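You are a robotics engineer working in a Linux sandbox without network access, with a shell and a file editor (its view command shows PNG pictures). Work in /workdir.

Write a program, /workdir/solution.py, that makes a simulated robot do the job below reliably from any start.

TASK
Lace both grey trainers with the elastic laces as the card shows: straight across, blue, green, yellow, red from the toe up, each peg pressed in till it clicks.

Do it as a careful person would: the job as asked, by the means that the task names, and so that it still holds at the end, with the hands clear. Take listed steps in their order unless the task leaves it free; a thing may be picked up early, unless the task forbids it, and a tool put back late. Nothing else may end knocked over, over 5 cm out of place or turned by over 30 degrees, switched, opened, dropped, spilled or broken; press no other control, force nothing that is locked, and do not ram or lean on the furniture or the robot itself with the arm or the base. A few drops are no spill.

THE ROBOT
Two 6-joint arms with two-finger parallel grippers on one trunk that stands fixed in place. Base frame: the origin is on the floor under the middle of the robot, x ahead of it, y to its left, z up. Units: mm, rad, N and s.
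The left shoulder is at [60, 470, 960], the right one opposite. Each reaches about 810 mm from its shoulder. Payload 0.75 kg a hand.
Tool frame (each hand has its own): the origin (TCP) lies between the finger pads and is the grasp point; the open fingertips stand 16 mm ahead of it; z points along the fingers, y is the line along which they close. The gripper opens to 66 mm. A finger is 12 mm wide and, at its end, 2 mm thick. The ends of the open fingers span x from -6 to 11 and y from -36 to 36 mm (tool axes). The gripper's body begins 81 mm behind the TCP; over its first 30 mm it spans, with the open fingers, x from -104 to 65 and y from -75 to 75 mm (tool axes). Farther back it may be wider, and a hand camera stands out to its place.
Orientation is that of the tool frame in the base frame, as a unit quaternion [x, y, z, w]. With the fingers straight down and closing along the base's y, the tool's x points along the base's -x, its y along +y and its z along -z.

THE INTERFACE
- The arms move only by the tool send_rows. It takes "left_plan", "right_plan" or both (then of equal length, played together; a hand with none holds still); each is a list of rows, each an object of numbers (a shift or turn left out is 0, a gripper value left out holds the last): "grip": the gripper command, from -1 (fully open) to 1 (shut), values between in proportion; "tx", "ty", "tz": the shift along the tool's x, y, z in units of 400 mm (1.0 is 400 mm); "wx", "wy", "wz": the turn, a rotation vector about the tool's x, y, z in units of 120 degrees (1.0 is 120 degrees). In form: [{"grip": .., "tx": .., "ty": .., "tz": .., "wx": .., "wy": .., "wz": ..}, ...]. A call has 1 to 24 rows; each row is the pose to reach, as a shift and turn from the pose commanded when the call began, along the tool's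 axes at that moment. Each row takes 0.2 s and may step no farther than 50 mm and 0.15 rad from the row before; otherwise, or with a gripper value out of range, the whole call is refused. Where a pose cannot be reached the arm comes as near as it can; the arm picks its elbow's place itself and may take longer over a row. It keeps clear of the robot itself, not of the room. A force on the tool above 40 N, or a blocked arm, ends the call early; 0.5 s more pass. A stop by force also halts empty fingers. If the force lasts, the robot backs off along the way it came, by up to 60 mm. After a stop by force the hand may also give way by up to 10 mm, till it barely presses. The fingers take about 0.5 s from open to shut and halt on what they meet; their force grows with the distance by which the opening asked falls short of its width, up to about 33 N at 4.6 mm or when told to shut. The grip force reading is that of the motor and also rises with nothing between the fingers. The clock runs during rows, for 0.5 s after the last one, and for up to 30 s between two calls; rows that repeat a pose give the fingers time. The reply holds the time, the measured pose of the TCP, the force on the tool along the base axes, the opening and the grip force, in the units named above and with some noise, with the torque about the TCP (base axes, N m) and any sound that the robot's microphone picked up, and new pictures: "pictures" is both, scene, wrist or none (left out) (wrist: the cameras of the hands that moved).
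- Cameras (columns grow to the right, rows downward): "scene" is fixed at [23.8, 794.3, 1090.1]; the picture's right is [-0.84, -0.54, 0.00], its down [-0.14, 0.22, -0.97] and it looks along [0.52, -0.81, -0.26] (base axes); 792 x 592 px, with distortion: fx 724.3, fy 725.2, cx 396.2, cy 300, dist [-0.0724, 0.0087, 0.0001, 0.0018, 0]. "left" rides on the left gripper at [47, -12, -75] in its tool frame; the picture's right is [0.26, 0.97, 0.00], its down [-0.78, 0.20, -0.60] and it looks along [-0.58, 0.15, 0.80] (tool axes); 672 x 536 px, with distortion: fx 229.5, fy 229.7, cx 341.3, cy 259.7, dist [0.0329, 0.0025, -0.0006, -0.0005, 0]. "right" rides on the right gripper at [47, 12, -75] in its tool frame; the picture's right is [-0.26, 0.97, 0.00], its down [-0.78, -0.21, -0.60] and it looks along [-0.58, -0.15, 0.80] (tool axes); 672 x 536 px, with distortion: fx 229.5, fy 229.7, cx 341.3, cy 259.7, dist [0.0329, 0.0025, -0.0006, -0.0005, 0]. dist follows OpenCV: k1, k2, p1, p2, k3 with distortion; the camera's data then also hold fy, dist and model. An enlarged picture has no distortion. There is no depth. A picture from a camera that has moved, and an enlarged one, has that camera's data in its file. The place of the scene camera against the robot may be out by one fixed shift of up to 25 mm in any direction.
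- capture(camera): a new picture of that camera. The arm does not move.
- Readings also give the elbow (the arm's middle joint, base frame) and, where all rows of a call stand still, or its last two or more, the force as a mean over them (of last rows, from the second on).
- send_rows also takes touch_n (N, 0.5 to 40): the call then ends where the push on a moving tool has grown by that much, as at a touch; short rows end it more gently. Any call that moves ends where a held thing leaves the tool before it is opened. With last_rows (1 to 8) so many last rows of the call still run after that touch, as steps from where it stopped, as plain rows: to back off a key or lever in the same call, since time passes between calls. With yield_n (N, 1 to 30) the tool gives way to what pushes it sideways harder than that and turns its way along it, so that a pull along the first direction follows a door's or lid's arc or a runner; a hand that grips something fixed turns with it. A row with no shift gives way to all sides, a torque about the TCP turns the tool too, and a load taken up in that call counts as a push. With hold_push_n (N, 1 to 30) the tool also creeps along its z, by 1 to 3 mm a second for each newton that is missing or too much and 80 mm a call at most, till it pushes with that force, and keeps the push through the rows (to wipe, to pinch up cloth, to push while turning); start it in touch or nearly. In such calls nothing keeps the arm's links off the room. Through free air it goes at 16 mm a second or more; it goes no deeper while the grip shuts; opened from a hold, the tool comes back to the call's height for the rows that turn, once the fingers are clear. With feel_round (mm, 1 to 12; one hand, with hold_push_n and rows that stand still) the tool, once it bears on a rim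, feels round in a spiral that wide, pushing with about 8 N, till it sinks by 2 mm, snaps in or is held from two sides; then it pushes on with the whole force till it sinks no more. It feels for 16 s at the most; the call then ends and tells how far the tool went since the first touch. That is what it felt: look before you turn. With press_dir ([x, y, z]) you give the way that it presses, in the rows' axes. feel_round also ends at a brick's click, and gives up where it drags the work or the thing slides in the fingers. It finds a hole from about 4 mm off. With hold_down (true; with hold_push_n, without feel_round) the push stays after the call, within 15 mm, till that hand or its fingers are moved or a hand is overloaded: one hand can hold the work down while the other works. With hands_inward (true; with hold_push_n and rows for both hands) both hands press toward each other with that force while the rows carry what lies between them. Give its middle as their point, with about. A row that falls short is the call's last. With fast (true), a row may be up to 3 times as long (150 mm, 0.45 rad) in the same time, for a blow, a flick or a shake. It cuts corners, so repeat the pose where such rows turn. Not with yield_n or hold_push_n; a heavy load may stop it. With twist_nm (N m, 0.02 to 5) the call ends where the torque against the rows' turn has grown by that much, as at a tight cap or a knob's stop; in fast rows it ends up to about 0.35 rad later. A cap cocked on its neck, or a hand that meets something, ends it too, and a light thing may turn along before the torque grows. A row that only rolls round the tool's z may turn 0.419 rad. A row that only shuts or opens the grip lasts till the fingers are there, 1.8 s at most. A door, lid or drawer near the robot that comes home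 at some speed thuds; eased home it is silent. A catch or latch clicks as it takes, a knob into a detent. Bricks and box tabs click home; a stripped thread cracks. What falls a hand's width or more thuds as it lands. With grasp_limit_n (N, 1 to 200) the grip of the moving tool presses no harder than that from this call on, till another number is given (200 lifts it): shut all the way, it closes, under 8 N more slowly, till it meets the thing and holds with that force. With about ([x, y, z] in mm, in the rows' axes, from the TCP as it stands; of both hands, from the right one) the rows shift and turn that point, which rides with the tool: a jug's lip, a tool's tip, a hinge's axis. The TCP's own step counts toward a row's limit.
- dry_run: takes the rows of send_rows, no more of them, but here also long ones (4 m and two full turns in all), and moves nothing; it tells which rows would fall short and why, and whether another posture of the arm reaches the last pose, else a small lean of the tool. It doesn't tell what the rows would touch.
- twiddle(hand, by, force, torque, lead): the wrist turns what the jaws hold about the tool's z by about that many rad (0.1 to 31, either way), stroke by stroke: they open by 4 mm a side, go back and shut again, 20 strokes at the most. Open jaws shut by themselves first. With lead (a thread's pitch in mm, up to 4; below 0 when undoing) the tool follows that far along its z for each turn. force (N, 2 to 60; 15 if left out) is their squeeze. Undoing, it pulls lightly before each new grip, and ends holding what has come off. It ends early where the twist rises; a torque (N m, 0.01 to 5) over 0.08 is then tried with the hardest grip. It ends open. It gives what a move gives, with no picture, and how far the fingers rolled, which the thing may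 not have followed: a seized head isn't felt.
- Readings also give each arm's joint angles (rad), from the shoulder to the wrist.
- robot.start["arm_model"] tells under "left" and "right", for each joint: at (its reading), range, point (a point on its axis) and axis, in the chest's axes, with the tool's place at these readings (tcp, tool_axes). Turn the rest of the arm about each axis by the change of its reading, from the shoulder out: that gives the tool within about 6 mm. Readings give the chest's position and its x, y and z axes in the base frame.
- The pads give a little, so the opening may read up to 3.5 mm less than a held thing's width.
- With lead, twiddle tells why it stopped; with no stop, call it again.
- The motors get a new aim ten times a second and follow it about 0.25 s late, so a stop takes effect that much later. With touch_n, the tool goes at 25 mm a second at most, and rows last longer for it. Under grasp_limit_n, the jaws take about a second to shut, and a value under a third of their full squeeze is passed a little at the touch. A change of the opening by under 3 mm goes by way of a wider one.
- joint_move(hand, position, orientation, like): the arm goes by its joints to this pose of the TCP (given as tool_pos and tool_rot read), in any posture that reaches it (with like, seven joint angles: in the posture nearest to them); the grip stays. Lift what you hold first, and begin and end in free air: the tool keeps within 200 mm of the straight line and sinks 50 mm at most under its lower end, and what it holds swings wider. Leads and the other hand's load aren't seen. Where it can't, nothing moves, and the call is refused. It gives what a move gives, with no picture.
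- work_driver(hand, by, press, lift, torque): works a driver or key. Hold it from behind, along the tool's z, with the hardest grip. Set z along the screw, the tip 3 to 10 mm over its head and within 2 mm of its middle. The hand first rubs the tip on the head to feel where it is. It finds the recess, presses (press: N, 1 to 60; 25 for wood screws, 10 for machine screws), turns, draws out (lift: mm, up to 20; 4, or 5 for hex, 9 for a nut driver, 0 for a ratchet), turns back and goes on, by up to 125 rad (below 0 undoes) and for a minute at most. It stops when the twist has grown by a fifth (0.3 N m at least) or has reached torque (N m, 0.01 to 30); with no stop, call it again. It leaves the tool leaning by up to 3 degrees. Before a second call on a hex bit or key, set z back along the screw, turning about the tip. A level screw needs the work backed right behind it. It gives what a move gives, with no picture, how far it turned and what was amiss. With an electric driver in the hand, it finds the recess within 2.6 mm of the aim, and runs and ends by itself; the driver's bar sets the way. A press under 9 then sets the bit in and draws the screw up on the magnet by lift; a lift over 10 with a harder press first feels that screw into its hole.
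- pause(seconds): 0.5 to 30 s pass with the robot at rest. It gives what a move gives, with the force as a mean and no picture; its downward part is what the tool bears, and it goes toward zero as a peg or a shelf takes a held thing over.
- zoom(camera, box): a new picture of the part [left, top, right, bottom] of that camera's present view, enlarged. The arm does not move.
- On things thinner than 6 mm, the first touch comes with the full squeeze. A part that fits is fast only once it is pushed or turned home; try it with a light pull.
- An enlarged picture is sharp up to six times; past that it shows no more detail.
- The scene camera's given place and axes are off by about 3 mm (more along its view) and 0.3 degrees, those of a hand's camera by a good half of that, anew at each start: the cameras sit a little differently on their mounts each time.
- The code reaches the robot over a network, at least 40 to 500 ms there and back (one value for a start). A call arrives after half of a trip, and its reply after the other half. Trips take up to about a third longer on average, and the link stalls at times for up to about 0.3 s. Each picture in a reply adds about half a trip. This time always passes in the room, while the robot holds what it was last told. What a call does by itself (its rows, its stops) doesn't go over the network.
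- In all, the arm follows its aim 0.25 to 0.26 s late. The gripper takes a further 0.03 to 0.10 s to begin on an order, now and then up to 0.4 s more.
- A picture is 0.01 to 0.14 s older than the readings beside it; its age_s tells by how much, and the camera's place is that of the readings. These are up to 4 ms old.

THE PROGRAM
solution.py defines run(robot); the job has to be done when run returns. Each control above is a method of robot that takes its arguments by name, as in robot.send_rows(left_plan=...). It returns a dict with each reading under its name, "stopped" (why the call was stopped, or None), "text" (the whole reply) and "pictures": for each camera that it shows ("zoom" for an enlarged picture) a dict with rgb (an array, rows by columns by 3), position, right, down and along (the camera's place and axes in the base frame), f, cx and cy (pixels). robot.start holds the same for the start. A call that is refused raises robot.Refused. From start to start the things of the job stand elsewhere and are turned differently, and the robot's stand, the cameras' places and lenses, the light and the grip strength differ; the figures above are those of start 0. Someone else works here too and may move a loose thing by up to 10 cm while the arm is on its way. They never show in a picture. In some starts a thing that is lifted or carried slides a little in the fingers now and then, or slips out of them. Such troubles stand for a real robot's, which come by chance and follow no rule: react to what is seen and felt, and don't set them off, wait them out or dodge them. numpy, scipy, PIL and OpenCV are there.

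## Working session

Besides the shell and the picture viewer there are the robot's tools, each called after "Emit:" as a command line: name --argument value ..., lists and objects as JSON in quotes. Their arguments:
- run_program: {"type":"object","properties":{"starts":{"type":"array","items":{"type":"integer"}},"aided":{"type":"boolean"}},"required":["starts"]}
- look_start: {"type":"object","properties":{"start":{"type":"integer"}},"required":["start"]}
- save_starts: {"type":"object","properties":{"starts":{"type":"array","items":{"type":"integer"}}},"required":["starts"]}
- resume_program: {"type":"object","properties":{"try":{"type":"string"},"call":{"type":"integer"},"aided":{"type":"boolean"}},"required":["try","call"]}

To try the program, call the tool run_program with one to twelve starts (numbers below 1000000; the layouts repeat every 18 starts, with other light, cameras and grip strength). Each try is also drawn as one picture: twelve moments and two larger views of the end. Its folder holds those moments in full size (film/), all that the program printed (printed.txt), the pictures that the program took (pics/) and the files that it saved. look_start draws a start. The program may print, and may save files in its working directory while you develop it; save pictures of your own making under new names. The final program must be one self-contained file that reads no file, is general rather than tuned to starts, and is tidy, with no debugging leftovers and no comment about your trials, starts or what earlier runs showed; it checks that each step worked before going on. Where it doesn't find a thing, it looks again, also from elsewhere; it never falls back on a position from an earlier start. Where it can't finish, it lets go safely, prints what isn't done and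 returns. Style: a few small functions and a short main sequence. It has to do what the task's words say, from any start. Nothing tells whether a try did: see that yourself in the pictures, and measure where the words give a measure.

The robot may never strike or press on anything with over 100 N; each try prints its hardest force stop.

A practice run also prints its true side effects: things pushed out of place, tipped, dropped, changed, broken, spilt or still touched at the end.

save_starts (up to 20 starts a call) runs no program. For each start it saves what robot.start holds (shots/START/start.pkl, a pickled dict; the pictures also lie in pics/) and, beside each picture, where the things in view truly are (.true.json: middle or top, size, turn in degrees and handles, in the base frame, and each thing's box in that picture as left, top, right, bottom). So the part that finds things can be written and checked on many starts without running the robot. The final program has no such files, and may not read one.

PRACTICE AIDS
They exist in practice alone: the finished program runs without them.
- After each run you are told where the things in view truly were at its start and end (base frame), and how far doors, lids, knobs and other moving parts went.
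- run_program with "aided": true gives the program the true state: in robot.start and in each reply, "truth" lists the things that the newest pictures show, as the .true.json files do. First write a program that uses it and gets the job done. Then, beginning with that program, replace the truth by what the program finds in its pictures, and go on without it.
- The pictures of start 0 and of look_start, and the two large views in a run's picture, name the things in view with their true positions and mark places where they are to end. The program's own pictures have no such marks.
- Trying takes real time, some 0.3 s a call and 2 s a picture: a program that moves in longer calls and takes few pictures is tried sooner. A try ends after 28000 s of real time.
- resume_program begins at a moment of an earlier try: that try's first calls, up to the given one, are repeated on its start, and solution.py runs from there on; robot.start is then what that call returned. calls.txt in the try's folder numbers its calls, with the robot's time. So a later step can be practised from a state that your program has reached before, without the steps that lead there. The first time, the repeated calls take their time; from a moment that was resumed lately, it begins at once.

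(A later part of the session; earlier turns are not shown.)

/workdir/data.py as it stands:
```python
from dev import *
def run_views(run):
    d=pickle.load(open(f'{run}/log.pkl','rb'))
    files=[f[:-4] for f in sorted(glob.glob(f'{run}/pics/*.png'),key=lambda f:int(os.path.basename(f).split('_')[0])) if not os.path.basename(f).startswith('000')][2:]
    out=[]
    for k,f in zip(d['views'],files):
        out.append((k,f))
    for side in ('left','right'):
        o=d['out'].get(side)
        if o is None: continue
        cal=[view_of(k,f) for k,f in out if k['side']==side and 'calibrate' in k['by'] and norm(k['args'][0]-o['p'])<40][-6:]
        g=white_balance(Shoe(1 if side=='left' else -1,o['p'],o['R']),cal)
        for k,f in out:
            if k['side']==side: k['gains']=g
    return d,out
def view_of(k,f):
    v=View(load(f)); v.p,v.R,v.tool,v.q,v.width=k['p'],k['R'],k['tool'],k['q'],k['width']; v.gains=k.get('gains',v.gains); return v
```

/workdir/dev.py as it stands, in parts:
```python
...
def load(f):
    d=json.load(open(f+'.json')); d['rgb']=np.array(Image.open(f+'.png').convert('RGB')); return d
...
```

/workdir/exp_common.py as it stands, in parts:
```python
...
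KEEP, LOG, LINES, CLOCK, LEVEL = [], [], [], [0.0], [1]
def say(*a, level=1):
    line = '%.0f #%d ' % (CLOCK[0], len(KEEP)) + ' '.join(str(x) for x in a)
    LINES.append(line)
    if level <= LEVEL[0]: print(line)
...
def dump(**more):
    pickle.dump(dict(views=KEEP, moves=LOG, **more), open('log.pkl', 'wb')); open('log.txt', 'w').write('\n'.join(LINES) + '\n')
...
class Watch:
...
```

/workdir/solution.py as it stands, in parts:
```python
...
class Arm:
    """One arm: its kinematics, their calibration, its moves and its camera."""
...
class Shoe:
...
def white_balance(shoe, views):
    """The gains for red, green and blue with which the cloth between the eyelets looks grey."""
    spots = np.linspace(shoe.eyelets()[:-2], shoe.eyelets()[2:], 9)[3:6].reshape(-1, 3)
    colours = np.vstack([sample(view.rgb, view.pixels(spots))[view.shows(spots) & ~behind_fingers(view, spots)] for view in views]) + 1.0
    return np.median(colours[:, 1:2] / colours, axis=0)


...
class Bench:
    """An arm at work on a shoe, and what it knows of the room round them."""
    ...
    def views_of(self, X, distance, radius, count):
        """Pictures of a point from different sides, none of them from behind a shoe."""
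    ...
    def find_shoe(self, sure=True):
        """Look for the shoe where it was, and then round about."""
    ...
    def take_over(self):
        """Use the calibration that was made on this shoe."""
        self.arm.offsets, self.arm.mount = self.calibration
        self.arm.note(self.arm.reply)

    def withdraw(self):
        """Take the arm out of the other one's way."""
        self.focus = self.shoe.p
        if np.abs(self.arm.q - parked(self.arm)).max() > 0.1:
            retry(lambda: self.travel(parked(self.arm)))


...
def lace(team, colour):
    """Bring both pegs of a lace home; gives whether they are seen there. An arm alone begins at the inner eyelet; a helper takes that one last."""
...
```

```bash
cd /workdir; cat src/f_act.py
```

```text
ATTEMPTS, TIME_LIMIT = 20, 7000


def pick(bench, colour, peg, p, R, held):
    """Pinch a peg's head or its cord, after a last look at it."""
    arm = bench.arm
    back = max(b for b in (25, 32, 40) if b == 25 or arm.room(arm.joints(p - b * R[:, 2], R)) > 0)
    arm.open_to(CORD_OPENING if by_cord(held) else OPENING)
    bench.travel(arm.joints(p - back * R[:, 2], R))
    seen, area = track_peg(arm.zoom(peg.centre, 22), colour, peg)
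    say('  track', seen.centre - peg.centre, round(area), level=2)  #dbg
    if area > 45 or norm(seen.centre - peg.centre) > 6:
        raise Failed('the lace has moved')
    p = p + seen.centre - peg.centre + 1.2 * by_cord(held) * R[:, 2]
    arm.go(p - 12 * R[:, 2], R, 10, 1.0, R[:, 2])
    arm.go(p, R, 3, 1.5)
    miss = arm.miss(p, R) @ R
    if abs(miss[1]) > 3 or norm(miss) > 6:
        say('  at', miss)  #dbg
        raise Failed('something is in the way of a finger')
    arm.open_to(0)
    say('  at', miss, arm.count, 'width', arm.width, level=2)  #dbg
    if not (1 < arm.width < 3.5 if by_cord(held) else 9 < arm.width < 11.5):
        raise Failed('the grip missed the peg')
    bench.held, bench.taken_at = Peg(held.centre - miss * [1, 0, 1], held.axis, held.cord), (p, R)


def check_hold(bench, colour):
    """See how the peg sits in the hand; gives the picture."""
    arm, held = bench.arm, bench.held
    view = arm.zoom(arm.p + arm.R @ (held.centre + [4, 0, 8]), 36)
    bench.held, area = held_peg(view, colour, held)
    say('  held', bench.held.centre, 'was', held.centre[::2], np.degrees([np.arctan2(-h.axis[0], h.axis[2]) for h in (bench.held, held)] + [angle(bench.held.cord, held.cord)]).round(), round(area), arm.width, versus(arm, colour, bench.held.moved(arm.p, arm.R)), level=2)  #dbg
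    KEEP[-1]['held'] = bench.held.centre, bench.held.axis, bench.held.cord  #dbg
    if arm.width < 8.5 or area > 40:
        bench.held = held
        raise Failed('the peg has slipped')
    return view


def trail(goal, colour):
    """The way to a goal on which a lace's hanging end is set down first, where its cord is to point: shifts from the goal."""
    way = np.array([[0.76, 1.0], [0.61, 0.58], [0.4, 0.25], [0.16, 0.05], [0, 0]]) * LACES[colour][0]
    return way @ [unit(goal.cord * [1, 1, 0]), UP]


def hover(bench, goal, shift):
    """The posture that holds the peg so far from a goal, or as near to that as the reach allows."""
    p, R = carrying(bench.held, goal)
    return bench.arm.raised(bench.arm.joints(p + shift - 0.1 * UP, R), p[2] + shift[2])


def seating(bench, k, near=True):
    """The pose in which to press the held peg in; the more grips have been tried, the worse a one will do."""
    return best_goal(bench, *seatings(bench, bench.held[None], k), 8 + 2 * len(bench.tried), near)


def trail_in(bench, colour, goal, way):
    """Carry a hanging lace to a goal along its trail, and note where it will lie."""
    bench.travel(hover(bench, goal, way[0] + 8 * UP))
    bench.loose[colour] = np.linspace(goal.centre, goal.centre + 60 * unit(way[0] * [1, 1, 0]), 8)
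    for shift in way[1:]:
        bench.arm.swing(hover(bench, goal, shift), False)


def to_camera(bench, goal):
    """The way across a held peg's axis toward the hand's camera, with the peg at a goal."""
    return across(carrying(bench.held, goal)[1] @ (bench.arm.eye[0] - bench.held.centre), goal.axis)


def press(arm, p, R, up):
    """Come down a line toward a pose and push along it, harder step by step; gives whether something clicked."""
    clicks, height, trim = arm.clicks, 11, np.zeros(3)
    arm.go(p + height * up, R, 3, 0.6, up)
    trace = [(arm.miss(p, R) @ frame(up, R[:, 2])).round(1).tolist(), arm.count]  #dbg
    for force, goal in ((0, 6), (0, 3.5), (2, 0), (5, 0), (8, 0), (11, 0), (14, 0), (16, 0)):
        goal = goal or height - 2
        arm.follow(arm.joints(p + trim + (goal + np.array([[1.5], [0]])) * up, R), -force * up)
        height = arm.miss(p, R) @ up
        drift = arm.miss(p, R) - height * up
        trace.append((arm.miss(p, R) @ frame(up, R[:, 2])).round(1).tolist())  #dbg
        LOG.append((len(KEEP), arm.side, force, arm.q, arm.backward(*arm.aim), arm.reply[arm.side + '_contact_force'], up, arm.reply.get('truth')))  #dbg
        if arm.clicks > clicks or norm(drift) > 4 or height < -4 or force >= 8 and height > 7.2:
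            break
        trim = -0.5 * drift
    felt = np.array(arm.reply[arm.side + '_contact_force']) @ frame(up, R[:, 2]) // 1  #dbg
    arm.follow([arm.q] * 2)
    say('  press', force, str(trace).replace(',', ''), felt, arm.clicks > clicks)  #dbg
    return arm.clicks > clicks


def press_in(bench, colour, k):
    """Bring the held peg home in an eyelet. A pin that has gone in without a click is left there, as it may lift the shoe."""
    arm, shoe = bench.arm, bench.shoe
    if not shoe.clicked[k ^ 1]:
        bench.find_shoe()
        check_hold(bench, colour)
        trail_in(bench, colour, seating(bench, k, False), trail(shoe.seat(k), colour) + 15 * UP)
    for again, aside in enumerate((0.3, 1.3, -1.0, 2.2)):
        goal = seating(bench, k)
        p, R = carrying(bench.held, goal)
        arm.go(p + LIFT * UP - 7 * to_camera(bench, goal), R, 6, 2.0)
        if not shoe.follow([check_hold(bench, colour)]) and again:
            raise Failed('the eyelets do not show where they were')
        goal = seating(bench, k)
        say('  seat', k, np.degrees([np.arcsin((goal.cord - shoe.seat(k).cord) @ shoe.R[:, 0]), angle(goal.axis, shoe.seat(k).axis)]).round(), aside, level=2)  #dbg
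        p, R = carrying(bench.held, goal)
        if press(arm, p + aside * to_camera(bench, goal), R, -goal.axis):
            shoe.clicked[k], bench.held = True, None
            return
        check_hold(bench, colour)
        say('  stall', bench.held.moved(arm.p, arm.R).nudged(np.zeros(6)).seen_from(shoe.seat(k).centre, shoe.seat(k).axes()).centre, level=2)  #dbg
        if shoe.holds(bench.held.moved(arm.p, arm.R), k):
            bench.held = None
            raise Failed('the peg stands in the eyelet without a click')
        arm.go(p - LIFT * goal.axis, R, 4)
    raise Failed('the peg did not find the eyelet')


def tamp(bench, peg, k):
    """Push on a peg that stands in an eyelet, with the tips of the shut fingers."""
    arm, seat = bench.arm, bench.shoe.seat(k)
    slant, bearing, flip = grid(np.arange(0, 1.1, 0.12), np.arange(0, 6.2, 0.2), [0, 1])
    R = seat.axes() @ about(UP, bearing) @ about(X_AXIS, slant) @ about(UP, np.pi * flip)
    aside = peg.centre - seat.centre
    p = seat.centre + aside - (HEAD + aside @ seat.axis) * seat.axis - R @ TIP
    cost = pose_cost(bench, p, R, 0) + strain(arm, p - 30 * seat.axis, R) + 3 * slant + 0.3 * np.abs(arm.joints(p, R) - arm.q).max(1) + np.random.uniform(0, 0.5, len(p))
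    if cost.min() > 20:
        raise NoGrip('the peg cannot be pushed')
    p, R = p[cost.argmin()], R[cost.argmin()]
    say(' tamp', k, cost.min().round(1), np.degrees(slant[cost.argmin()]).round(), aside @ seat.axes())  #dbg
    arm.open_to(0)
    bench.travel(arm.joints(p - 30 * seat.axis, R))
    try:
        bench.shoe.clicked[k] = press(arm, p, R, -seat.axis)
    finally:
        arm.swing(arm.raised(arm.q, arm.p[2] + 50), False)


def lay_down(bench, colour, k):
    """Put the held peg down where it can be gripped better, or else where it was taken from."""
    arm, begun, goal = bench.arm, bench.shoe.clicked[k ^ 1], bench.held.moved(bench.taken_at[0] + 3 * UP, bench.taken_at[1])
    with suppress(Failed):
        goal = best_goal(bench, *layings(bench, bench.held[None], colour, k), 30, begun)
    say(' lay', describe(bench, goal))  #dbg
    p, R = carrying(bench.held, goal)
    if begun or norm(p - arm.p) < 20 and norm(turn_of(R @ arm.R.T)) < 0.1:
        arm.go(p + LIFT * UP, R, 6)
    else:
        trail_in(bench, colour, goal, trail(goal, colour) + 8 * UP)
    arm.go(p, R, 3)


def let_go(bench, colour, k):
    """Lay down what is still held, open the fingers and draw back. A peg that may be in the eyelet is not pulled at."""
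    arm = bench.arm
    with suppress(Failed):
        if bench.held is None or norm(arm.p + arm.R @ bench.held.centre - bench.shoe.seat(k).centre) < 7:
            pass
        elif arm.width > 1:
            lay_down(bench, colour, k)
        else:
            bench.loose[colour] = np.array([[*arm.p[:2], TABLE + 6 + min(arm.p[2] - TABLE - bench.above(arm.p), 80)]])
    bench.held = None
    if arm.width < OPENING + 2:
        arm.open_to(OPENING - 2)
        with suppress(Failed):
            arm.swing(arm.raised(arm.q, arm.p[2] + 30), False)


def note_home(shoe, colour, pegs, tamped):
    """Bring up to date which pegs of a lace are home: they have clicked or have been tamped, and don't stand proud. Gives the others."""
    free = list(pegs)
    for k in pair_of(colour):
        seat = shoe.seat(k)
        peg = min(pegs, key=lambda peg: norm(peg.centre - seat.centre))
        off, proud = norm(peg.centre - seat.centre), (seat.centre - peg.centre) @ seat.axis
        if off < 8: say('  seated', k, shoe.clicked[k], peg.seen_from(seat.centre, seat.axes()).centre, np.degrees(angle(peg.axis, seat.axis)).round(), level=2)  #dbg
        if off < (7.0 if shoe.clicked[k] else 2.5 * (k in tamped)) and proud < 0.9 + 0.3 * tamped.count(k):
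            shoe.clicked[k] = True
            free.remove(peg)
        elif len(pegs) == 2 or off < 7:
            shoe.clicked[k] = False
    return free


def take(bench, colour, pegs, k):
    """Take a peg, and press it into an eyelet or else lay it down so that it can be next time."""
    peg, (p, R), held, direct = choose(bench, colour, pegs, k)
    say(' take', k, 'cord' if by_cord(held) else direct, describe_grip(bench, peg, R), bench.arm.side)  #dbg
    bench.tried.append((peg.centre, R))
    try:
        pick(bench, colour, peg, p, R, held)
        bench.arm.go(bench.taken_at[0] + LIFT * UP, R, 5)
        if direct:
            press_in(bench, colour, k)
            bench.tried = []
        elif not by_cord(held):
            check_hold(bench, colour)
    except Failed as trouble:  #dbg
        say(' FAILED', trouble); trouble.said = True; raise  #dbg
    finally:
        let_go(bench, colour, k)


def fetch(bench, colour, peg, k):
    """Bring the free end of a lace out from among the others, by swinging the cord round the peg that is home."""
    way = swinging(bench.shoe, peg, k)
    p, R, held, cost = cord_grips(bench, colour, peg, 19)
    cost = cost + goal_costs(bench, held, way, 0, 4).max(1)
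    if not (cost < 20).any():
        raise NoGrip('no grip on the cord can be reached')
    i = cost.argmin()
    say(' fetch', k, cost[i].round(1), describe_grip(bench, peg, R[i]), bench.arm.side)  #dbg
    bench.tried.append((peg.centre, R[i]))
    try:
        pick(bench, colour, peg, p[i], R[i], held[i])
        for pose in zip(*carrying(bench.held, way.nudged(np.r_[bench.taken_at[0] - p[i], 0, 0, 0]))):
            bench.arm.go(*pose)
            bench.arm.zoom(peg.centre + 30 * peg.cord, 70)  #dbg
    finally:
        bench.held = None
        let_go(bench, colour, k)


def finish(bench, colour, pegs, free, k):
    """Go on with a lace that has one peg home. A free end that is hidden, lies beyond the last lace or can't be gripped is fetched."""
    home = next((peg for peg in pegs if peg not in free), None)
    buried = k > 1 and all((peg.centre - bench.shoe.seat(k).centre) @ bench.shoe.R[:, 0] > 24 for peg in free)
    if home and buried and len(bench.tried) % 3 < 2:
        with suppress(NoGrip):
            return fetch(bench, colour, home, k)
    try:
        take(bench, colour, free, k)
    except NoGrip:
        if not home:
            raise
        fetch(bench, colour, home, k)


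def lace(team, colour):
    """Bring both pegs of a lace home; gives whether they are seen there. An arm alone begins at the inner eyelet; a helper takes that one last."""
    pair, tamped, finishers = pair_of(colour), [], team[::-1]
    clicked = team[0].shoe.clicked
    for bench in team:
        bench.tried = []
    for attempt in range(ATTEMPTS):
        bench = finishers[0] if clicked[pair].sum() == 1 else team[0]
        if bench.arm.reply['time_s'] > TIME_LIMIT and not clicked[pair].all():
            break
        for other in team:
            if other is not bench:
                other.withdraw()
        bench.take_over()
        try:
            pegs = bench.find_lace(colour)
            free = note_home(bench.shoe, colour, pegs, tamped)
            if clicked[pair].all():
                return True
            todo = [k for k in (pair if len(team) > 1 else pair[::-1]) if not clicked[k]]
            standing = [(peg, k) for peg in free for k in todo if bench.shoe.holds(peg, k) and tamped.count(k) < 4]
            if standing:
                tamp(bench, *standing[0])
                tamped.append(standing[0][1])
            elif len(todo) == 1:
                finish(bench, colour, pegs, free, todo[0])
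            elif bench is team[0]:
                take(bench, colour, free, todo[attempt // 6 % 2])
        except Failed as trouble:
            if not hasattr(trouble, 'said'): say(' FAILED', trouble)  #dbg
            if bench is finishers[0] and clicked[pair].any() and (isinstance(trouble, NoGrip) or len(bench.tried) > 3):
                finishers.reverse()
    return False
```

```bash
cd /workdir; cat src/g_main.py; cat exp32.py; cat exp_common.py; cat exp.py; cat mk.sh; cat final.py
```

```text
def with_helper(own, other):
    """The benches for a shoe: that of its own arm, and one for the other arm if that is as near to the inner eyelets."""
    inner = own.shoe.eyelets()[1::2].mean(0)
    if norm(inner - other.arm.shoulder) > norm(inner - own.arm.shoulder) + 20:
        return [own]
    helper = Bench(other.arm, copy(own.shoe), other.shoe)
    with suppress(Failed):
        retry(helper.get_ready, 2)
        OUT['helper'] = dict(offsets=helper.arm.offsets, mount=helper.arm.mount, p=helper.shoe.p, R=helper.shoe.R, eye=helper.arm.eye)  #dbg
    helper.withdraw()
    return [own, helper] if helper.calibration else [own]


def prepare(robot):
    """Find the shoes, calibrate each arm on its shoe and look over its side of the table; gives the benches for each shoe."""
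    arms = [Arm(robot, side) for side in ('left', 'right')]
    for arm in arms:
        retry(lambda: arm.swing(parked(arm)))
    shoes = retry(lambda: find_shoes(arms))
    left, right = Bench(arms[0], *shoes), Bench(arms[1], *shoes[::-1])
    for bench in left, right:
        retry(bench.get_ready)
        OUT[bench.arm.side] = dict(offsets=bench.arm.offsets, mount=bench.arm.mount, p=bench.shoe.p, R=bench.shoe.R, eye=bench.arm.eye)  #dbg
        bench.look_round(LACES)
        bench.withdraw()
    return {'left': with_helper(left, right), 'right': with_helper(right, left)}


def run(robot):
    """Lace both shoes from the toe up, then go over all the laces once more."""
    done = {(side, colour): False for colour in COLOURS for side in ('left', 'right')}
    try:
        teams = prepare(robot)
        for side, colour in 2 * list(done):
            done[side, colour] = lace(teams[side], colour)
            say('LACE', side, colour, int(done[side, colour]))  #dbg
            for bench in teams[side]:
                bench.withdraw()
    except Failed as trouble:
        print('Stopped:', trouble)
    for side, colour in done:
        if not done[side, colour]:
            print('Not done: the %s lace of the %s shoe' % (colour, side))

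OUT = {}
def run(robot):
    n = 57 if robot.start['time_s'] > 2000 else 62
    LEVEL[0] = 2
    cal = pickle.load(open(f'/workdir/v/cal{n}.pkl', 'rb'))
    robot.start.setdefault('arm_model', pickle.load(open(f'/workdir/shots/{n}/start.pkl', 'rb'))['arm_model'])
    w = Watch(robot)
    try:
        arms = [Arm(w, s) for s in ('left', 'right')]
        shoes = [Shoe(a.sign, cal[a.side]['p'], cal[a.side]['R']) for a in arms]
        B = [Bench(arms[0], *shoes), Bench(arms[1], *shoes[::-1])]
        for b in B:
            b.calibration = cal[b.arm.side]['offsets'], cal[b.arm.side]['mount']; b.shoe.clicked[:] = True; b.take_over()
        def truth(): say('TRUTH', [(t['name'][0], t['centre']) for t in TRUTH[0] or [] if 'peg' in t['name']])
        for b in B[::-1] if n == 57 else B:
            b.find_shoe()
            for colour in COLOURS:
                say('LACE', b.arm.side, colour, lace([b], colour), 'clicks', b.arm.clicks)
                if colour == 'green': truth()
            b.withdraw()
    except Exception: say(traceback.format_exc()[-700:], level=0)
    finally: dump(out=OUT)

import pickle, time, sys, traceback
np.set_printoptions(suppress=True, linewidth=200, precision=1)
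KEEP, LOG, LINES, CLOCK, LEVEL = [], [], [], [0.0], [1]
def say(*a, level=1):
    line = '%.0f #%d ' % (CLOCK[0], len(KEEP)) + ' '.join(str(x) for x in a)
    LINES.append(line)
    if level <= LEVEL[0]: print(line)
def stop_text(reply):
    keys = tuple(k + ':' for k in reply)
    return [l[:150] for l in reply['text'].split('\n') if not l.startswith(keys) or l.startswith('stopped') or 'measured one' in l or 'out of reach' in l]
def describe(bench, peg):
    q = peg.seen_from(bench.shoe.p, bench.shoe.R); s = [1, bench.arm.sign, 1]
    return '(%.0f %.0f %.0f|%.1f %.1f %.1f|%.1f %.1f %.1f)' % (*(q.centre * s), *(q.axis * s), *(q.cord * s))
def describe_grip(bench, peg, R):
    z = peg.axes().T @ R[:, 2]
    return 'roll %.0f slant %.0f flip %d lean %.0f' % (np.degrees(np.arctan2(z[1], z[0])), np.degrees(np.arccos(z[2])), R[:, 0] @ peg.axis > 0, np.degrees(angle(-R[:, 2], UP)))
def keeping(f):
    def g(self, *a, **k):
        v = f(self, *a, **k)
        fr = sys._getframe(1); names = []
        while fr and len(names) < 3: names.append(fr.f_code.co_name); fr = fr.f_back
        KEEP.append(dict(by=names, side=self.side, p=v.p, R=v.R, tool=v.tool, q=v.q, armq=self.q, width=self.width, args=a, time=self.reply['time_s']))
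        return v
    return g
Arm.zoom = keeping(Arm.zoom)
def noting(f):
    def g(self, reply):
        CLOCK[0] = max(CLOCK[0], reply['time_s']); return f(self, reply)
    return g
Arm.note = noting(Arm.note)
def dump(**more):
    pickle.dump(dict(views=KEEP, moves=LOG, **more), open('log.pkl', 'wb')); open('log.txt', 'w').write('\n'.join(LINES) + '\n')
def revive(robot, run, side):
    n = run.split('start')[1]; d = pickle.load(open(f'/workdir/runs/{run}/log.pkl', 'rb')); o = d['out'][side]
    robot.start.setdefault('arm_model', pickle.load(open(f'/workdir/shots/{int(n)}/start.pkl', 'rb'))['arm_model'])
    A = Arm(robot, side); A.offsets, A.mount = o['offsets'], o['mount']; A.note(A.reply)
    shoe = Shoe(A.sign, o['p'], o['R']); other = Shoe(-A.sign, o['p'] - [0, 170 * A.sign, 0], o['R'])
    A.grip = 1.0 if A.width < 13 else 1 - A.width / 33
    return Bench(A, shoe, [shoe, other][::A.sign]), d
TRUTH = [None]
def versus(arm, colour, peg):
    t = [t for t in TRUTH[0] or [] if t['name'] == colour + ' lace peg' and norm(t['centre'] - peg.centre) < 12]
    if not t: return ''
    t = t[0]; return 'true %s tilt %d/%d' % (np.array(t['centre']) - peg.centre - 4 * peg.axis, t.get('tilt', 0), np.degrees(angle(-peg.axis, UP)))
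class Watch:
    def __init__(s, robot): s.robot = robot
    def __getattr__(s, k): return getattr(s.robot, k)
    def zoom(s, **k):
        r = s.robot.zoom(**k); TRUTH[0] = r.get('truth'); return r

OUT = {}
main = run
class TimeUp(Exception): pass
_lace_find = Bench.find_lace
def _capped(self, colour):
    if CLOCK[0] > 3300: raise TimeUp()
    return _lace_find(self, colour)
Bench.find_lace = _capped
def run(robot):
    t0 = time.process_time(); LEVEL[0] = 0
    try: main(Watch(robot))
    except TimeUp: print('time cap')
    except Exception: say(traceback.format_exc()[-700:], level=0)
    finally: dump(out=OUT); print('cpu', round(time.process_time() - t0))
cat src/*.py exp_common.py exp.py > solution.py
import glob, re, ast
HEAD = '''"""Lace two trainers with pegged elastic laces: blue, green, yellow and red from the toe up.

Each arm calibrates itself on a shoe's eyelets with its hand camera. It then finds a lace, pinches a peg's head, sees how the
peg sits in the fingers, and presses it into its eyelet till it clicks. A peg that lies badly is first laid down anew.
Lengths are in mm, angles in rad; a pose is a position p and axes R in the base frame.
"""
'''
s = ''.join(open(f).read() for f in sorted(glob.glob('src/*.py')))
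s = ''.join(l for l in s.splitlines(True) if not l.rstrip().endswith('#dbg'))
assert s.count('except self.robot.Refused as refusal:') == 1
s = s.replace('except self.robot.Refused as refusal:', 'except self.robot.Refused:')
open('solution.py', 'w').write(HEAD + s)
ast.parse(s)
for w in ('say(', 'KEEP', 'OUT[', 'LOG', 'describe', 'dbg', 'versus', 'truth', 'pickle', 'open('):
    print(w, s.count(w), end='; ')
print(len(s.splitlines()), 'lines')
```

```bash
cd /workdir; cat src/d_bench.py; sed -n '/def match/,$p' src/c_shoe.py
```

```text
BOARD = np.array([75.0, 55.0, 12.0])
BOARD_HOLES = np.array([x + y for x in (-54, -18, 18, 54) for y in (31j, -31j)])
OPENING, CORD_OPENING = 21.0, 14.0


def hand_points(width):
    """Points on the outside of the hand at an opening, in the tool's axes."""
    back, edge, face, finger = grid([0, 2.5, 5, 8, 12, 17, 24, 33, 45, 58], [-1, 0, 1], [0, 1], [-1, 1])
    fingers = np.c_[TIP[0] + edge * (5 + 0.36 * back), finger * (width / 2 + face * (2 + 0.27 * back)), TIP[2] - back]
    body = [grid([-22, 22], [-width / 2 - 32, width / 2 + 32], [-46]), grid([-30, 0, 30], [-75, -38, 0, 38, 75], [-81]),
            grid([48, 66], [-22, 22], [-70]), grid([-104, -70], [-24, 24], [-100]), grid([-100], [-24, 24], [-135]),
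            grid([-45, 45], [-45, 45], [-150, -215])]
    return np.vstack([fingers] + [np.transpose(part) for part in body])


class Bench:
    """An arm at work on a shoe, and what it knows of the room round them."""

    def __init__(self, arm, shoe, other):
        self.arm, self.shoe, self.other, self.middle = arm, shoe, other, (shoe.p + other.p) / 2
        self.shoes, self.board, self.board_score, self.loose, self.clutter, self.views = (shoe, other), None, 0, {}, [], []
        self.calibration, self.focus, self.held, self.taken_at, self.tried = None, shoe.p, None, None, []

    def beside_shoe(self, x, y):
        return np.stack(np.broadcast_arrays(self.middle[0] + x, self.middle[1] + self.arm.sign * (y + 82), TABLE), -1)

    def on_board(self, X, margin=0.0):
        if self.board is None:
            return np.zeros(X.shape[:-1], bool)
        return np.max(np.abs((X - self.board[0]) @ self.board[1])[..., :2] - BOARD[:2], axis=-1) < margin

    def floor(self, X, margin=-6.0):
        return TABLE + BOARD[2] * self.on_board(X, margin)

    def above(self, X, margin=0.0):
        """How far points are above the table, the board and the shoes."""
        return np.min([X[..., 2] - self.floor(X, margin + 2)] + [shoe.above(X, margin) for shoe in self.shoes], axis=0)

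    def unknown(self, X):
        """How high things may stand: the card behind the toes and other work to the sides, beyond the lace in hand."""
        ahead, aside = np.abs(X - self.middle)[..., 1], np.abs(self.focus - self.middle)[1]
        card = np.clip(2.6 * (X[..., 0] - max(self.middle[0] + 150, self.focus[0] + 25)), 0, 215)
        return np.maximum(card, np.clip(1.3 * (ahead - max(385, aside + 25)), 0, 170))

    def crowding(self, p, R, width=OPENING, margin=0.0):
        """By how much the hand at these poses comes too near to something (mm)."""
        points = hand_points(width)
        need = margin + 0.07 * (TIP[2] - points[:, 2])
        X = p[..., None, :] + points @ inverse(R)
        return np.maximum(need - np.minimum(self.above(X, need), X[..., 2] - TABLE - self.unknown(X)), 0).max(-1)

    def travel(self, goal):
        """Go to a posture by a way that is high enough, also for a lace that hangs from the hand."""
        arm, hanging = self.arm, 0 if self.held is None else 88
        for height in TABLE + np.array([0, 70, 110, 140, 170, 200, 235, 270]):
            first, last = arm.raised(arm.q, height), arm.raised(goal, height)
            p, R = arm.pose(np.linspace(first, last, 25))
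            if (self.crowding(p, R, arm.width, 18) + arm.near_stand(p, R)).max() == 0 and self.above(p + R @ TIP, 25).min() > hanging:
                break
        for q, fast in ((first, False), (last, not hanging), (goal, False)):
            if np.abs(q - arm.q).max() > 0.02 or q is goal and last is not goal:
                arm.swing(q, fast)

    def views_of(self, X, distance, radius, count):
        """Pictures of a point from different sides, none of them from behind a shoe."""
        arm, views = self.arm, []
        lean, side, roll = grid(np.arange(0.02, 0.9, 0.12), np.arange(-2.0, 2.1, 0.4) + np.random.uniform(-0.2, 0.2), [-0.8, 0, 0.8])
        R = frame(-leaning(lean, bearing_to(X, arm.shoulder) + side), leaning(np.pi / 2, bearing_to(X, arm.shoulder) + roll))
        p = X - R @ [15 - 0.12 * (distance - 100) + 45 * (self.held is not None), 0, distance]
        q, eyes = arm.joints(p, R), p + R @ arm.eye[0]
        rays = unit(eyes - X)
        blocked = (self.above(X + np.arange(25, 130, 10)[:, None, None] * rays) < 6).any(0)
        cost = 100 * (arm.room(q) < 0.1) + 30 * arm.near_stand(p, R) + 10 * self.crowding(p, R, 66, 18) + 10 * blocked + 2 * angle(rays, UP) + np.random.uniform(0, 0.4, len(q))
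        for _ in range(count):
            i = np.argmin(cost + 0.3 * np.abs(q - arm.q).max(1))
            if cost[i] >= 100:
                raise Failed('a place cannot be looked at')
            self.travel(q[i])
            views.append(arm.zoom(X, radius))
            cost = cost + 25 * np.maximum(0.6 - angle(rays, rays[i]), 0)
        return views

    def find_shoe(self, sure=True):
        """Look for the shoe where it was, and then round about."""
        shoe = self.shoe
        for x, y, radius in ((0, 0, 90), (0, 0, 150), (50, 60, 130), (-60, 60, 130), (-60, -50, 130), (50, -50, 130)):
            view = self.views_of(shoe.p + [x, self.arm.sign * y, 0], 1.2 * radius + 30, radius, 1)[0]
            found = [pattern for pattern in shoe.search(view) if abs(pattern[0] - flat(self.other.p)) > 60 and abs(pattern[0] - flat(shoe.p)) < 140]
            if found:
                shoe.fit([(view, *found[0][1:])], 300, 1, rough=True)
                if not sure or shoe.follow([view] if radius < 100 else self.views_of(shoe.p, 130, 75, 2)) >= 4:
                    return
        raise Failed('the shoe was not found')

    def find_board(self, view):
        """The board beside the shoe is known by its four pairs of holes, and by its like shade from end to end. The best sight counts."""
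        X = self.beside_shoe(0, 160) + BOARD[2] * UP
        P = flat(view.at_height(holes(view, X)[0], X[2]))
        a, b, row = grid(P, P, BOARD_HOLES[::2].real)
        way, strips = (a - b) / 62.5j, np.transpose(grid([-64, 0, 64], np.arange(-40, 41, 10), [0]))
        ok = (np.abs(np.abs(way) - 1) < 0.14) & (np.abs(np.angle(way)) < 0.6)
        for pair, way, row in zip((a + b)[ok] / 2, way[ok] / np.abs(way[ok]), row[ok]):
            middle = pair - row * way
            p, R = np.array([middle.real, middle.imag, X[2]]), about(UP, np.angle(way))
            shades = np.median(np.log(sample(view.rgb, view.pixels(p + strips @ R.T)).mean(1) + 10).reshape(3, -1), axis=1)
            score = (np.abs((middle + way * BOARD_HOLES)[:, None] - P).min(1) < 5.5).sum() - min(np.ptp(shades), 0.9)
            if score > self.board_score:
                self.board, self.board_score = (p, R), score
        say('board', round(self.board_score, 2), self.board and self.board[0] - self.shoe.p, level=2)  #dbg

    def landed(self, view, uv):
        """Where the rays of these pixels come to the height of a lace that lies on something."""
        X = view.p + np.arange(60, 700, 2.0)[:, None, None] * view.rays(uv)
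        return X[(self.above(X) < 6).argmax(0), np.arange(len(uv))]

    def sightings(self, view, colour):
        """Patches of a colour that may be a loose lace, the likeliest first, each as a few points."""
        mask = cv2.morphologyEx((tint(view, colour) > 0.3).astype(np.uint8), cv2.MORPH_CLOSE, np.ones((9, 9)))
        _, labels, stats, _ = cv2.connectedComponentsWithStats(mask)
        found = []
        for i in np.flatnonzero(stats[1:, 4] > 25)[:40] + 1:
            uv = np.argwhere(labels == i)[:, ::-1]
            X = self.landed(view, uv[::len(uv) // 40 + 1])
            middle, length = (X.min(0) + X.max(0)) / 2, norm(X[:, None] - X).max()
            area, (ahead, aside, _) = len(uv) / view.scale(middle) ** 2, middle - self.shoe.p
            if 60 < area < 1100 and -270 < ahead < 235 and -200 < self.arm.sign * aside < 680 and not (norm(middle - self.other.p) < 70):
                found.append((abs(length - LACES[colour][0] - 12), X))
        return [X for _, X in sorted(found, key=lambda f: f[0])]

    def doubt(self, X, colour):
        """0 where this side's laces mostly lie, 1 far out among other things, 2 where the other shoe's lace may still lie."""
        y = X[:, 1].mean()
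        if self.arm.sign * (y - self.shoe.p[1]) < -60 and not self.other.clicked[pair_of(colour)].any():
            return 2
        return int(abs(y - self.middle[1]) > 385)

    def overlook(self, X, radius, count=1):
        """Pictures from high above a point, or none where it can't be reached."""
        self.focus = self.shoe.p
        self.arm.open_to(66)
        with suppress(Failed):
            return self.views_of(X, 230, radius, count)
        return []

    def survey(self):
        """Look over the table, part by part; yields the pictures."""
        for x, y in ((-10, 160), (-20, 300), (-130, 170), (120, 170), (-30, 75), (130, 320), (-120, 320), (0, 0), (-40, -85), (150, -40), (-170, -40),
                     (-80, 450), (80, 450), (-80, 570), (80, 570)):
            yield from self.overlook(self.beside_shoe(x, y), 170)

    def pegs_in(self, views, colour, X):
        """The pegs of a colour that lie round a point, the best fits first; the heads of other laces there are noted too."""
        heights = TABLE, TABLE + (115 if min(norm(X - shoe.p) for shoe in self.shoes) < 170 else 60)
        places = {each: head_places(views, each, X, 64, heights) for each in LACES}
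        centres = [fit_peg(views, colour, centre, self.floor(centre))[0].centre for centre in places[colour]]
        fits = sorted((fit_peg(views, colour, centre, self.floor(centre)) for centre in centres), key=lambda fit: fit[1])
        pegs = []
        for peg, area in fits:
            if area < 45 and all(norm(peg.centre - other.centre) > 8 for other in pegs):
                pegs.append(peg)
        others = [centre for centre in sum(places.values(), []) if self.above(centre) > 0 and all(norm(centre - peg.centre) > 8 for peg in pegs)]
        self.views, self.clutter = views, others + [peg.centre for peg in pegs]
        say(' see', colour, [describe(self, peg) for peg in pegs], len(self.clutter))  #dbg
        KEEP[-1]['pegs'] = KEEP[-2]['pegs'] = [(peg.centre, peg.axis, peg.cord) for peg in pegs]  #dbg
        return pegs

    def inspect(self, colour, X):
        """The pegs of a colour round a point, as seen from close by."""
        self.focus = X
        self.arm.open_to(66)
        views = self.views_of(X, 105, 62, 2)
        if norm(X - self.shoe.p) < 70 and self.shoe.follow(views) < 3:
            self.find_shoe()
        return self.pegs_in(views, colour, X)

    def places(self, colour):
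        """Where to look for a lace: in its eyelets once it is begun; else where it was last seen, then all over the table."""
        if self.shoe.clicked[pair_of(colour)].any():
            for _ in range(2):
                yield self.shoe.marks()[pair_of(colour)]
            return
        self.look_round()
        if colour in self.loose:
            yield self.loose.pop(colour)
        doubtful = []
        for view in self.survey():
            for X in self.sightings(view, colour)[:3]:
                if not self.doubt(X, colour):
                    yield X
                elif all(norm(X.mean(0) - other.mean(0)) > 25 for other in doubtful):
                    doubtful.append(X)
        for X in sorted(doubtful, key=lambda X: self.doubt(X, colour)):
            views = self.overlook(X.mean(0), 75, 2)
            pegs = views and self.pegs_in(views, colour, X.mean(0))
            if pegs:
                yield np.array([peg.centre for peg in pegs])

    def find_lace(self, colour):
        """The pegs of this side's lace of a colour."""
        for X in self.places(colour):
            with suppress(Failed):
                pegs = self.inspect(colour, (X.min(0) + X.max(0)) / 2)
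                if len(pegs) == 1:
                    pegs = max(self.inspect(colour, pegs[0].centre + 25 * pegs[0].cord * [1, 1, 0]), pegs, key=len)
                if pegs:
                    self.loose[colour] = np.linspace(pegs[0].centre, pegs[:2][-1].centre, 8)
                    return pegs[:2]
        raise Failed('the lace was not found')

    def look_round(self, wanted=()):
        """Note where the board and the laces lie now; look on till the board and the wanted laces have been seen."""
        self.board_score, seen = 5, {}
        for count, view in enumerate(self.survey()):
            self.find_board(view)
            for colour in LACES:
                for X in self.sightings(view, colour)[:1]:
                    if not self.doubt(X, colour) and abs(norm(X[:, None] - X).max() - LACES[colour][0] - 12) < 18:
                        seen.setdefault(colour, X)
            if set(wanted) <= set(seen) and self.board_score > 6 or count == 5:
                break
        self.loose.update(seen)
        say('survey', count, {c: (X.mean(0) - self.shoe.p)[:2].round() for c, X in seen.items()}, level=2)  #dbg

    def get_ready(self):
        """Calibrate the arm on the shoe, which is sought anew if that fails."""
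        try:
            calibrate(self)
        except Failed:
            self.arm.offsets, self.arm.mount = np.zeros((2, 6))
            self.shoe.p, self.shoe.R = np.r_[self.shoe.p[:2], TABLE + EYELET_HEIGHT], frame(UP, self.shoe.R[:, 0])
            self.find_shoe(sure=False)
            raise
        self.calibration = self.arm.offsets, self.arm.mount

    def take_over(self):
        """Use the calibration that was made on this shoe."""
        self.arm.offsets, self.arm.mount = self.calibration
        self.arm.note(self.arm.reply)

    def withdraw(self):
        """Take the arm out of the other one's way."""
        self.focus = self.shoe.p
        if np.abs(self.arm.q - parked(self.arm)).max() > 0.1:
            retry(lambda: self.travel(parked(self.arm)))
    def match(self, view, within):
        """The numbers and pixels of the marks that show near where they are expected."""
        marks, found = self.marks(), {}
        for k in np.flatnonzero(view.shows(marks, 4 * view.scale(self.p)) & ~(self.clicked & behind_fingers(view, marks))):
            if self.clicked[k]:
                peg, area = track_peg(view, COLOURS[k // 2], self.seat(k))
                near = view.pixels(peg.centre[None])[:int(area < 30)]
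            else:
                near = holes(view, self.p)[0]
            near = near[norm(near - view.pixels(marks[k])) < within * view.scale(marks[k])]
            if len(near) == 1:
                found[k] = near[0]
        return np.array(list(found), int), np.reshape(list(found.values()), (-1, 2))

    def search(self, view):
        """All full patterns of marks in a picture: for each, its middle and its marks' numbers and pixels."""
        (seen, grey), marks = holes(view, self.p), self.marks()
        seen = [heads(view, COLOURS[k // 2], marks[k]) if self.clicked[k] else seen[grey] for k in range(8)]
        P = [np.r_[flat(view.at_height(uv, mark[2])), 1e6] for uv, mark in zip(seen, marks)]
        M, guesses, patterns = flat(marks), [], []
        for k in (0, 2, 4, 6):
            outer, inner = grid(P[k], P[k + 1])
            ratio = (outer - inner) / (M[k] - M[k + 1])
            ok = (np.abs(np.abs(ratio) - 1) < 0.2) & (np.abs(np.angle(ratio)) < 1.2)
            guesses += [[np.abs(points - guess) for points, guess in zip(P, a + r * (M - M[k]))] for a, r in zip(outer[ok], ratio[ok])]
        for misses in sorted(guesses, key=lambda misses: sum(min(miss.min(), 7) for miss in misses)):
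            ks = np.flatnonzero([miss.min() < 7 for miss in misses])
            middle = np.mean([P[k][misses[k].argmin()] - M[k] for k in ks]) + flat(self.p)
            if len(ks) >= (5 if self.clicked[ks].any() else 7) and all(abs(middle - other) > 60 for other, _, _ in patterns):
                patterns.append((middle, ks, np.array([seen[k][misses[k].argmin()] for k in ks])))
        return patterns

    def fit(self, sights, shift, spin, rough=False):
        """Slide and turn the shoe on the table so that its marks lie where pictures show them; gives how many of them do."""
        model = self.marks() - self.p
        blur = np.concatenate([0.25 + 0.3 * self.clicked[ks] for _, ks, _ in sights])[:, None]

        def misses(x):
            marks = self.p + [*x[:2], 0] + model @ about(UP, x[2]).T
            return np.vstack([(view.pixels(marks[ks]) - seen) / view.scale(self.p) for view, ks, seen in sights])
        x = np.zeros(3)
        for loss in ('linear',) if rough else ('soft_l1', 'cauchy'):
            x = least_squares(lambda x: np.r_[(misses(x) / blur).ravel(), x / [shift, shift, spin]], x, x_scale=[1, 1, 0.01], loss=loss, f_scale=2.5).x
        good = (norm(misses(x)) < 1.5).sum()
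        say('  shoe', [list(map(int, ks)) for _, ks, _ in sights], x[:2], np.degrees(x[2]).round(1), norm(misses(x)), level=2)  #dbg
        if rough or good >= 2:
            self.p, self.R = self.p + [*x[:2], 0], about(UP, x[2]) @ self.R
        return good

    def follow(self, views):
        """Keep up with small shifts of the shoe; gives how many marks bear its pose out."""
        return self.fit([(view, *self.match(view, 6)) for view in views], 3, 0.02)


def bearing_to(a, b):
    return np.arctan2(b[1] - a[1], b[0] - a[0])


def view_pose(arm, X, distance, lean, side=0.0, roll=0.0):
    """Joint angles that put a point in plain view. The hand leans back to its shoulder, or so far to the side of it."""
    back = leaning(lean + np.arange(0.01, 0.7, 0.08), bearing_to(X, arm.shoulder) + arm.sign * side)
    R = frame(-back, -UP) @ about(UP, arm.sign * roll)
    q = arm.joints(X - apply(R, [15 - 0.12 * (distance - 100), 0, distance]), R)
    return next(iter(q[arm.room(q) > 0.1]), None)


def parked(arm):
    return arm.joints(np.array([340, arm.sign * 430, 1000.0]), frame(-leaning(0.3, np.pi), -X_AXIS))


def find_shoes(arms):
    """The left and the right shoe."""
    shoes = []
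    for x, y in ((470, 80), (400, 80), (540, 80), (440, 170), (440, 0), (520, 170), (520, 0), (340, 80)):
        for arm in arms:
            X = np.array([x, arm.sign * y, TABLE + EYELET_HEIGHT])
            arm.swing(view_pose(arm, X, 200, 0.2, 0.3))
            view = arm.zoom(X, 140)
            arm.swing(parked(arm))
            for _, ks, seen in Shoe(1, X, np.eye(3)).search(view):
                shoe = Shoe(1, X, np.eye(3))
                shoe.fit([(view, ks, seen)], 300, 1, rough=True)
                if all(norm(shoe.p - other.p) > 80 for other in shoes):
                    shoes.append(shoe)
            if len(shoes) == 2:
                shoes.sort(key=lambda shoe: -shoe.p[1])
                shoes[1].sign = -1
                return shoes
    raise Failed('the two shoes were not found')


def fit_arm(arm, shoe, sights):
    """Fit the joints' offsets, the camera's seat and the shoe's pose to pictures of the eyelets; gives each picture's miss (mm)."""
    def misses(x):
        arm.offsets, arm.mount, shoe.p, shoe.R = np.r_[0, x[:5]], x[5:11], x[11:14], turn(x[14:])
        return [(arm.place(view).pixels(shoe.eyelets()[ks]) - seen).ravel() / view.scale(shoe.p) for view, ks, seen in sights]

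    def weighed(x):
        usual = np.r_[x[:11], x[13] - TABLE - EYELET_HEIGHT, x[14:16]] / [.006, .006, .04, .04, .04, 1.5, 1.5, 1.5, .003, .003, .003, 0.2, .01, .01]
        return np.r_[np.concatenate(misses(x)) / 0.15, usual]
    x = np.r_[arm.offsets[1:], arm.mount, shoe.p, turn_of(shoe.R)]
    left = misses(least_squares(weighed, x, x_scale='jac', loss='soft_l1', f_scale=2, max_nfev=15).x)
    arm.note(arm.reply)
    return np.array([np.sqrt(np.mean(miss ** 2)) for miss in left])


def white_balance(shoe, views):
    """The gains for red, green and blue with which the cloth between the eyelets looks grey."""
    spots = np.linspace(shoe.eyelets()[:-2], shoe.eyelets()[2:], 9)[3:6].reshape(-1, 3)
    colours = np.vstack([sample(view.rgb, view.pixels(spots))[view.shows(spots) & ~behind_fingers(view, spots)] for view in views]) + 1.0
    return np.median(colours[:, 1:2] / colours, axis=0)


def calibrate(bench):
    """Look at the eyelets from many sides, to learn where the hand truly is and how its camera tints the light."""
    arm, shoe, sights = bench.arm, bench.shoe, []
    arm.open_to(66)
    for lean, side, roll, distance in ((.35, 0, 0, 120), (.4, -.6, 0, 90), (.45, -.3, -1.5, 100), (.6, -.5, np.pi, 100), (.4, -.9, np.pi, 60),
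                                       (.5, .8, 0, 110), (.45, .3, 1.5, 70), (.75, .6, np.pi, 70), (.5, 1.0, np.pi, 110), (.7, -.5, np.pi, 60)):
        q = view_pose(arm, shoe.p, distance, lean, side, roll)
        if q is None or bench.crowding(*arm.pose(q), 66, 5) + arm.near_stand(*arm.pose(q)) > 0:
            continue
        bench.travel(q)
        view = arm.zoom(shoe.p, 65)
        found = [pattern[1:] for pattern in shoe.search(view) if abs(pattern[0] - flat(shoe.p)) < 70]
        ks, seen = found[0] if found else shoe.match(view, 5 if len(sights) >= 4 else 0)
        if len(ks) >= 4:
            sights.append((view, ks, seen))
            misses = fit_arm(arm, shoe, sights)
            arm.gains = white_balance(shoe, [view for view, _, _ in sights])
    while len(sights) >= 5 and misses.max() > 0.45:
        sights.pop(misses.argmax())
        misses = fit_arm(arm, shoe, sights)
    say('calibrated', arm.side, len(sights), misses.max().round(2), shoe.p)  #dbg
    if len(sights) < 5:
        raise Failed('the eyelets were not seen well enough')
```

```bash
cd /workdir; sed -n '1085,1105p' runs/035_start67/calls.txt; grep -n "" runs/035_start67/log.txt | grep -n -i "red" | head -20; python3 -c "
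import pickle
d=pickle.load(open('runs/035_start67/log.pkl','rb'));print(d['out'].keys())
for k,v in d['out'].items(): print(k, v['p'])
"; ls shots; cat t81.py
```

```text
1085 1589.1 s send_rows
1086 1590.7 s send_rows
1087 1592.2 s send_rows
1088 1593.7 s send_rows
1089 1595.3 s send_rows
1090 1595.5 s zoom
1091 1597.4 s send_rows
1092 1597.5 s zoom
1093 1600.2 s send_rows
1094 1602.4 s send_rows
1095 1602.6 s zoom
1096 1604.5 s send_rows
1097 1604.7 s zoom
1098 1607.0 s send_rows
1099 1609.3 s send_rows
1100 1609.5 s zoom
1101 1611.4 s send_rows
1102 1611.5 s zoom
1103 1614.2 s send_rows
1104 1616.1 s send_rows
1105 1616.2 s zoom
5:5:56 #12 survey 0 {'blue': array([69., 87.]), 'green': array([105., 144.]), 'yellow': array([-125.,  230.]), 'red': array([ 52., 242.])}
10:10:109 #25 survey 2 {'blue': array([ -94., -167.]), 'green': array([ 109., -192.]), 'yellow': array([ -40., -146.]), 'red': array([-176., -122.])}
13:13:160 #36 survey 0 {'blue': array([67., 89.]), 'green': array([104., 144.]), 'yellow': array([-125.,  229.]), 'red': array([ 50., 240.])}
26:26:206 #40 survey 0 {'blue': array([-47., 149.]), 'green': array([104., 144.]), 'yellow': array([-123.,  229.]), 'red': array([ 51., 240.])}
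46:46:289 #49 survey 0 {'green': array([104., 144.]), 'yellow': array([-124.,  229.]), 'red': array([ 50., 241.])}
165:165:668 #92 survey 0 {'green': array([104., 145.]), 'yellow': array([-123.,  229.]), 'red': array([ 51., 241.])}
177:177:715 #97 survey 0 {'green': array([-53., 141.]), 'yellow': array([-124.,  230.]), 'red': array([ 50., 241.])}
218:218:880 #115 survey 0 {'yellow': array([ -32., -151.]), 'red': array([-179., -133.])}
284:284:1102 #140 survey 0 {'yellow': array([-124.,  228.]), 'red': array([ 50., 240.])}
297:297:1141 #144 survey 0 {'yellow': array([-38., 110.]), 'red': array([ 51., 241.])}
372:372:1417 #174 survey 0 {'red': array([ 50., 242.])}
373:373:1422 #176  see red ['(26 220 -73|-0.7 0.7 0.0|0.7 0.7 -0.2)', '(74 270 -73|-0.8 0.6 0.1|-0.6 -0.8 -0.1)'] 2
394:394:1493 #184  see red ['(-36 -34 14|-0.1 0.5 -0.9|0.6 0.7 0.3)'] 4
396:396:1501 #186  see red ['(-36 -34 14|-0.1 0.4 -0.9|0.6 0.7 0.2)', '(5 8 -5|0.2 -0.2 -1.0|-0.3 -0.9 0.1)'] 2
401:401:1525 #188  see red ['(-36 -33 12|-0.1 0.6 -0.8|0.6 0.7 0.4)', '(6 8 -4|-0.9 0.3 -0.3|-0.4 -0.7 0.6)'] 2
409:409:1544 #191  see red ['(-37 -33 12|-0.1 0.5 -0.9|0.6 0.7 0.3)'] 3
411:411:1552 #193  see red ['(-36 -33 12|-0.1 0.5 -0.9|0.7 0.7 0.3)', '(5 8 -6|0.1 -0.2 -1.0|-0.4 -0.9 0.1)'] 2
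418:418:1569 #196  see red ['(-36 -33 12|-0.1 0.4 -0.9|0.7 0.7 0.3)', '(5 8 -5|0.0 -0.3 -1.0|-0.4 -0.9 0.2)'] 2
426:426:1597 #199  see red ['(-36 -33 12|-0.2 0.5 -0.9|0.6 0.7 0.2)'] 4
428:428:1604 #201  see red ['(-35 -33 12|-0.2 0.5 -0.9|0.6 0.7 0.3)'] 1
dict_keys(['left', 'right', 'helper'])
left [474.5355055  145.74721284 818.50040277]
right [487.67530169 -20.70223542 818.58818594]
helper [494.46937376 -19.70313873 818.57563995]
0
1
10
11
12
13
14
15
16
17
2
3
4
5
57
6
60
62
7
8
9
from data import *
import dev
d,vs=run_views('runs/035_start67'); b=benches(67,d)['left']; b.shoe.clicked[:]=True; b.shoe.clicked[6]=False
dev.LEVEL[0]=2
for i in (188,196,199,201,205,209):
    V=[view_of(*vs[j]) for j in (i-2,i-1)]; b.shoe.follow(V); pegs=[Peg(*g) for g in vs[i-1][0]['pegs']]; b.views=V; b.clutter=[g.centre for g in pegs]; b.focus=b.shoe.p
    peg=min(pegs,key=lambda g:norm(g.centre-b.shoe.seat(7).centre)); way=swinging(b.shoe,peg,6)
    p,R,held,cost=cord_grips(b,'red',peg,19); g=goal_costs(b,held,way,0,4); t=cost+g.max(1); j=t.argmin()
    pc=cord_piece(V,'red',peg,19); print(i,len(cost),cost[j].round(1),g[j].round(1),describe_grip(b,peg,R[j]),describe(b,pc),describe(b,way[2]),describe(b,way[-1]))
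```

Emit:
save_starts --starts '[67]'

```text
shots/67: start.pkl, pics/000_scene.true.json, pics/000_right.true.json, pics/000_left.true.json
```

```bash
cd /workdir; cat > exp36.py <<'EOF'

OUT = {}
def run(robot):
    LEVEL[0] = 2
    cal = pickle.load(open('/workdir/runs/035_start67/log.pkl', 'rb'))['out']
    robot.start.setdefault('arm_model', pickle.load(open('/workdir/shots/67/start.pkl', 'rb'))['arm_model'])
    w = Watch(robot)
    try:
        arms = [Arm(w, s) for s in ('left', 'right')]
        shoes = [Shoe(a.sign, cal[a.side]['p'], cal[a.side]['R']) for a in arms]
        B = [Bench(arms[0], *shoes), Bench(arms[1], *shoes[::-1])]
        for b in B:
            b.calibration = cal[b.arm.side]['offsets'], cal[b.arm.side]['mount']; b.shoe.clicked[:] = True; b.take_over()
        b = B[0]; b.shoe.clicked[6] = False; B[1].shoe.clicked[6:] = False
        b.arm.gains = white_balance(b.shoe, b.views_of(b.shoe.p, 120, 65, 2)); say('gains', b.arm.gains * 100)
        b.find_shoe()
        global ATTEMPTS
        ATTEMPTS = 10
        say('LACE', lace([b], 'red'), 'clicks', b.arm.clicks)
        b.withdraw()
    except Exception: say(traceback.format_exc()[-700:], level=0)
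    finally: dump(out=OUT)
EOF
cat src/*.py exp_common.py exp36.py > solution.py; python3 -c "import ast;ast.parse(open('solution.py').read())"
```

```text
(no output)
```

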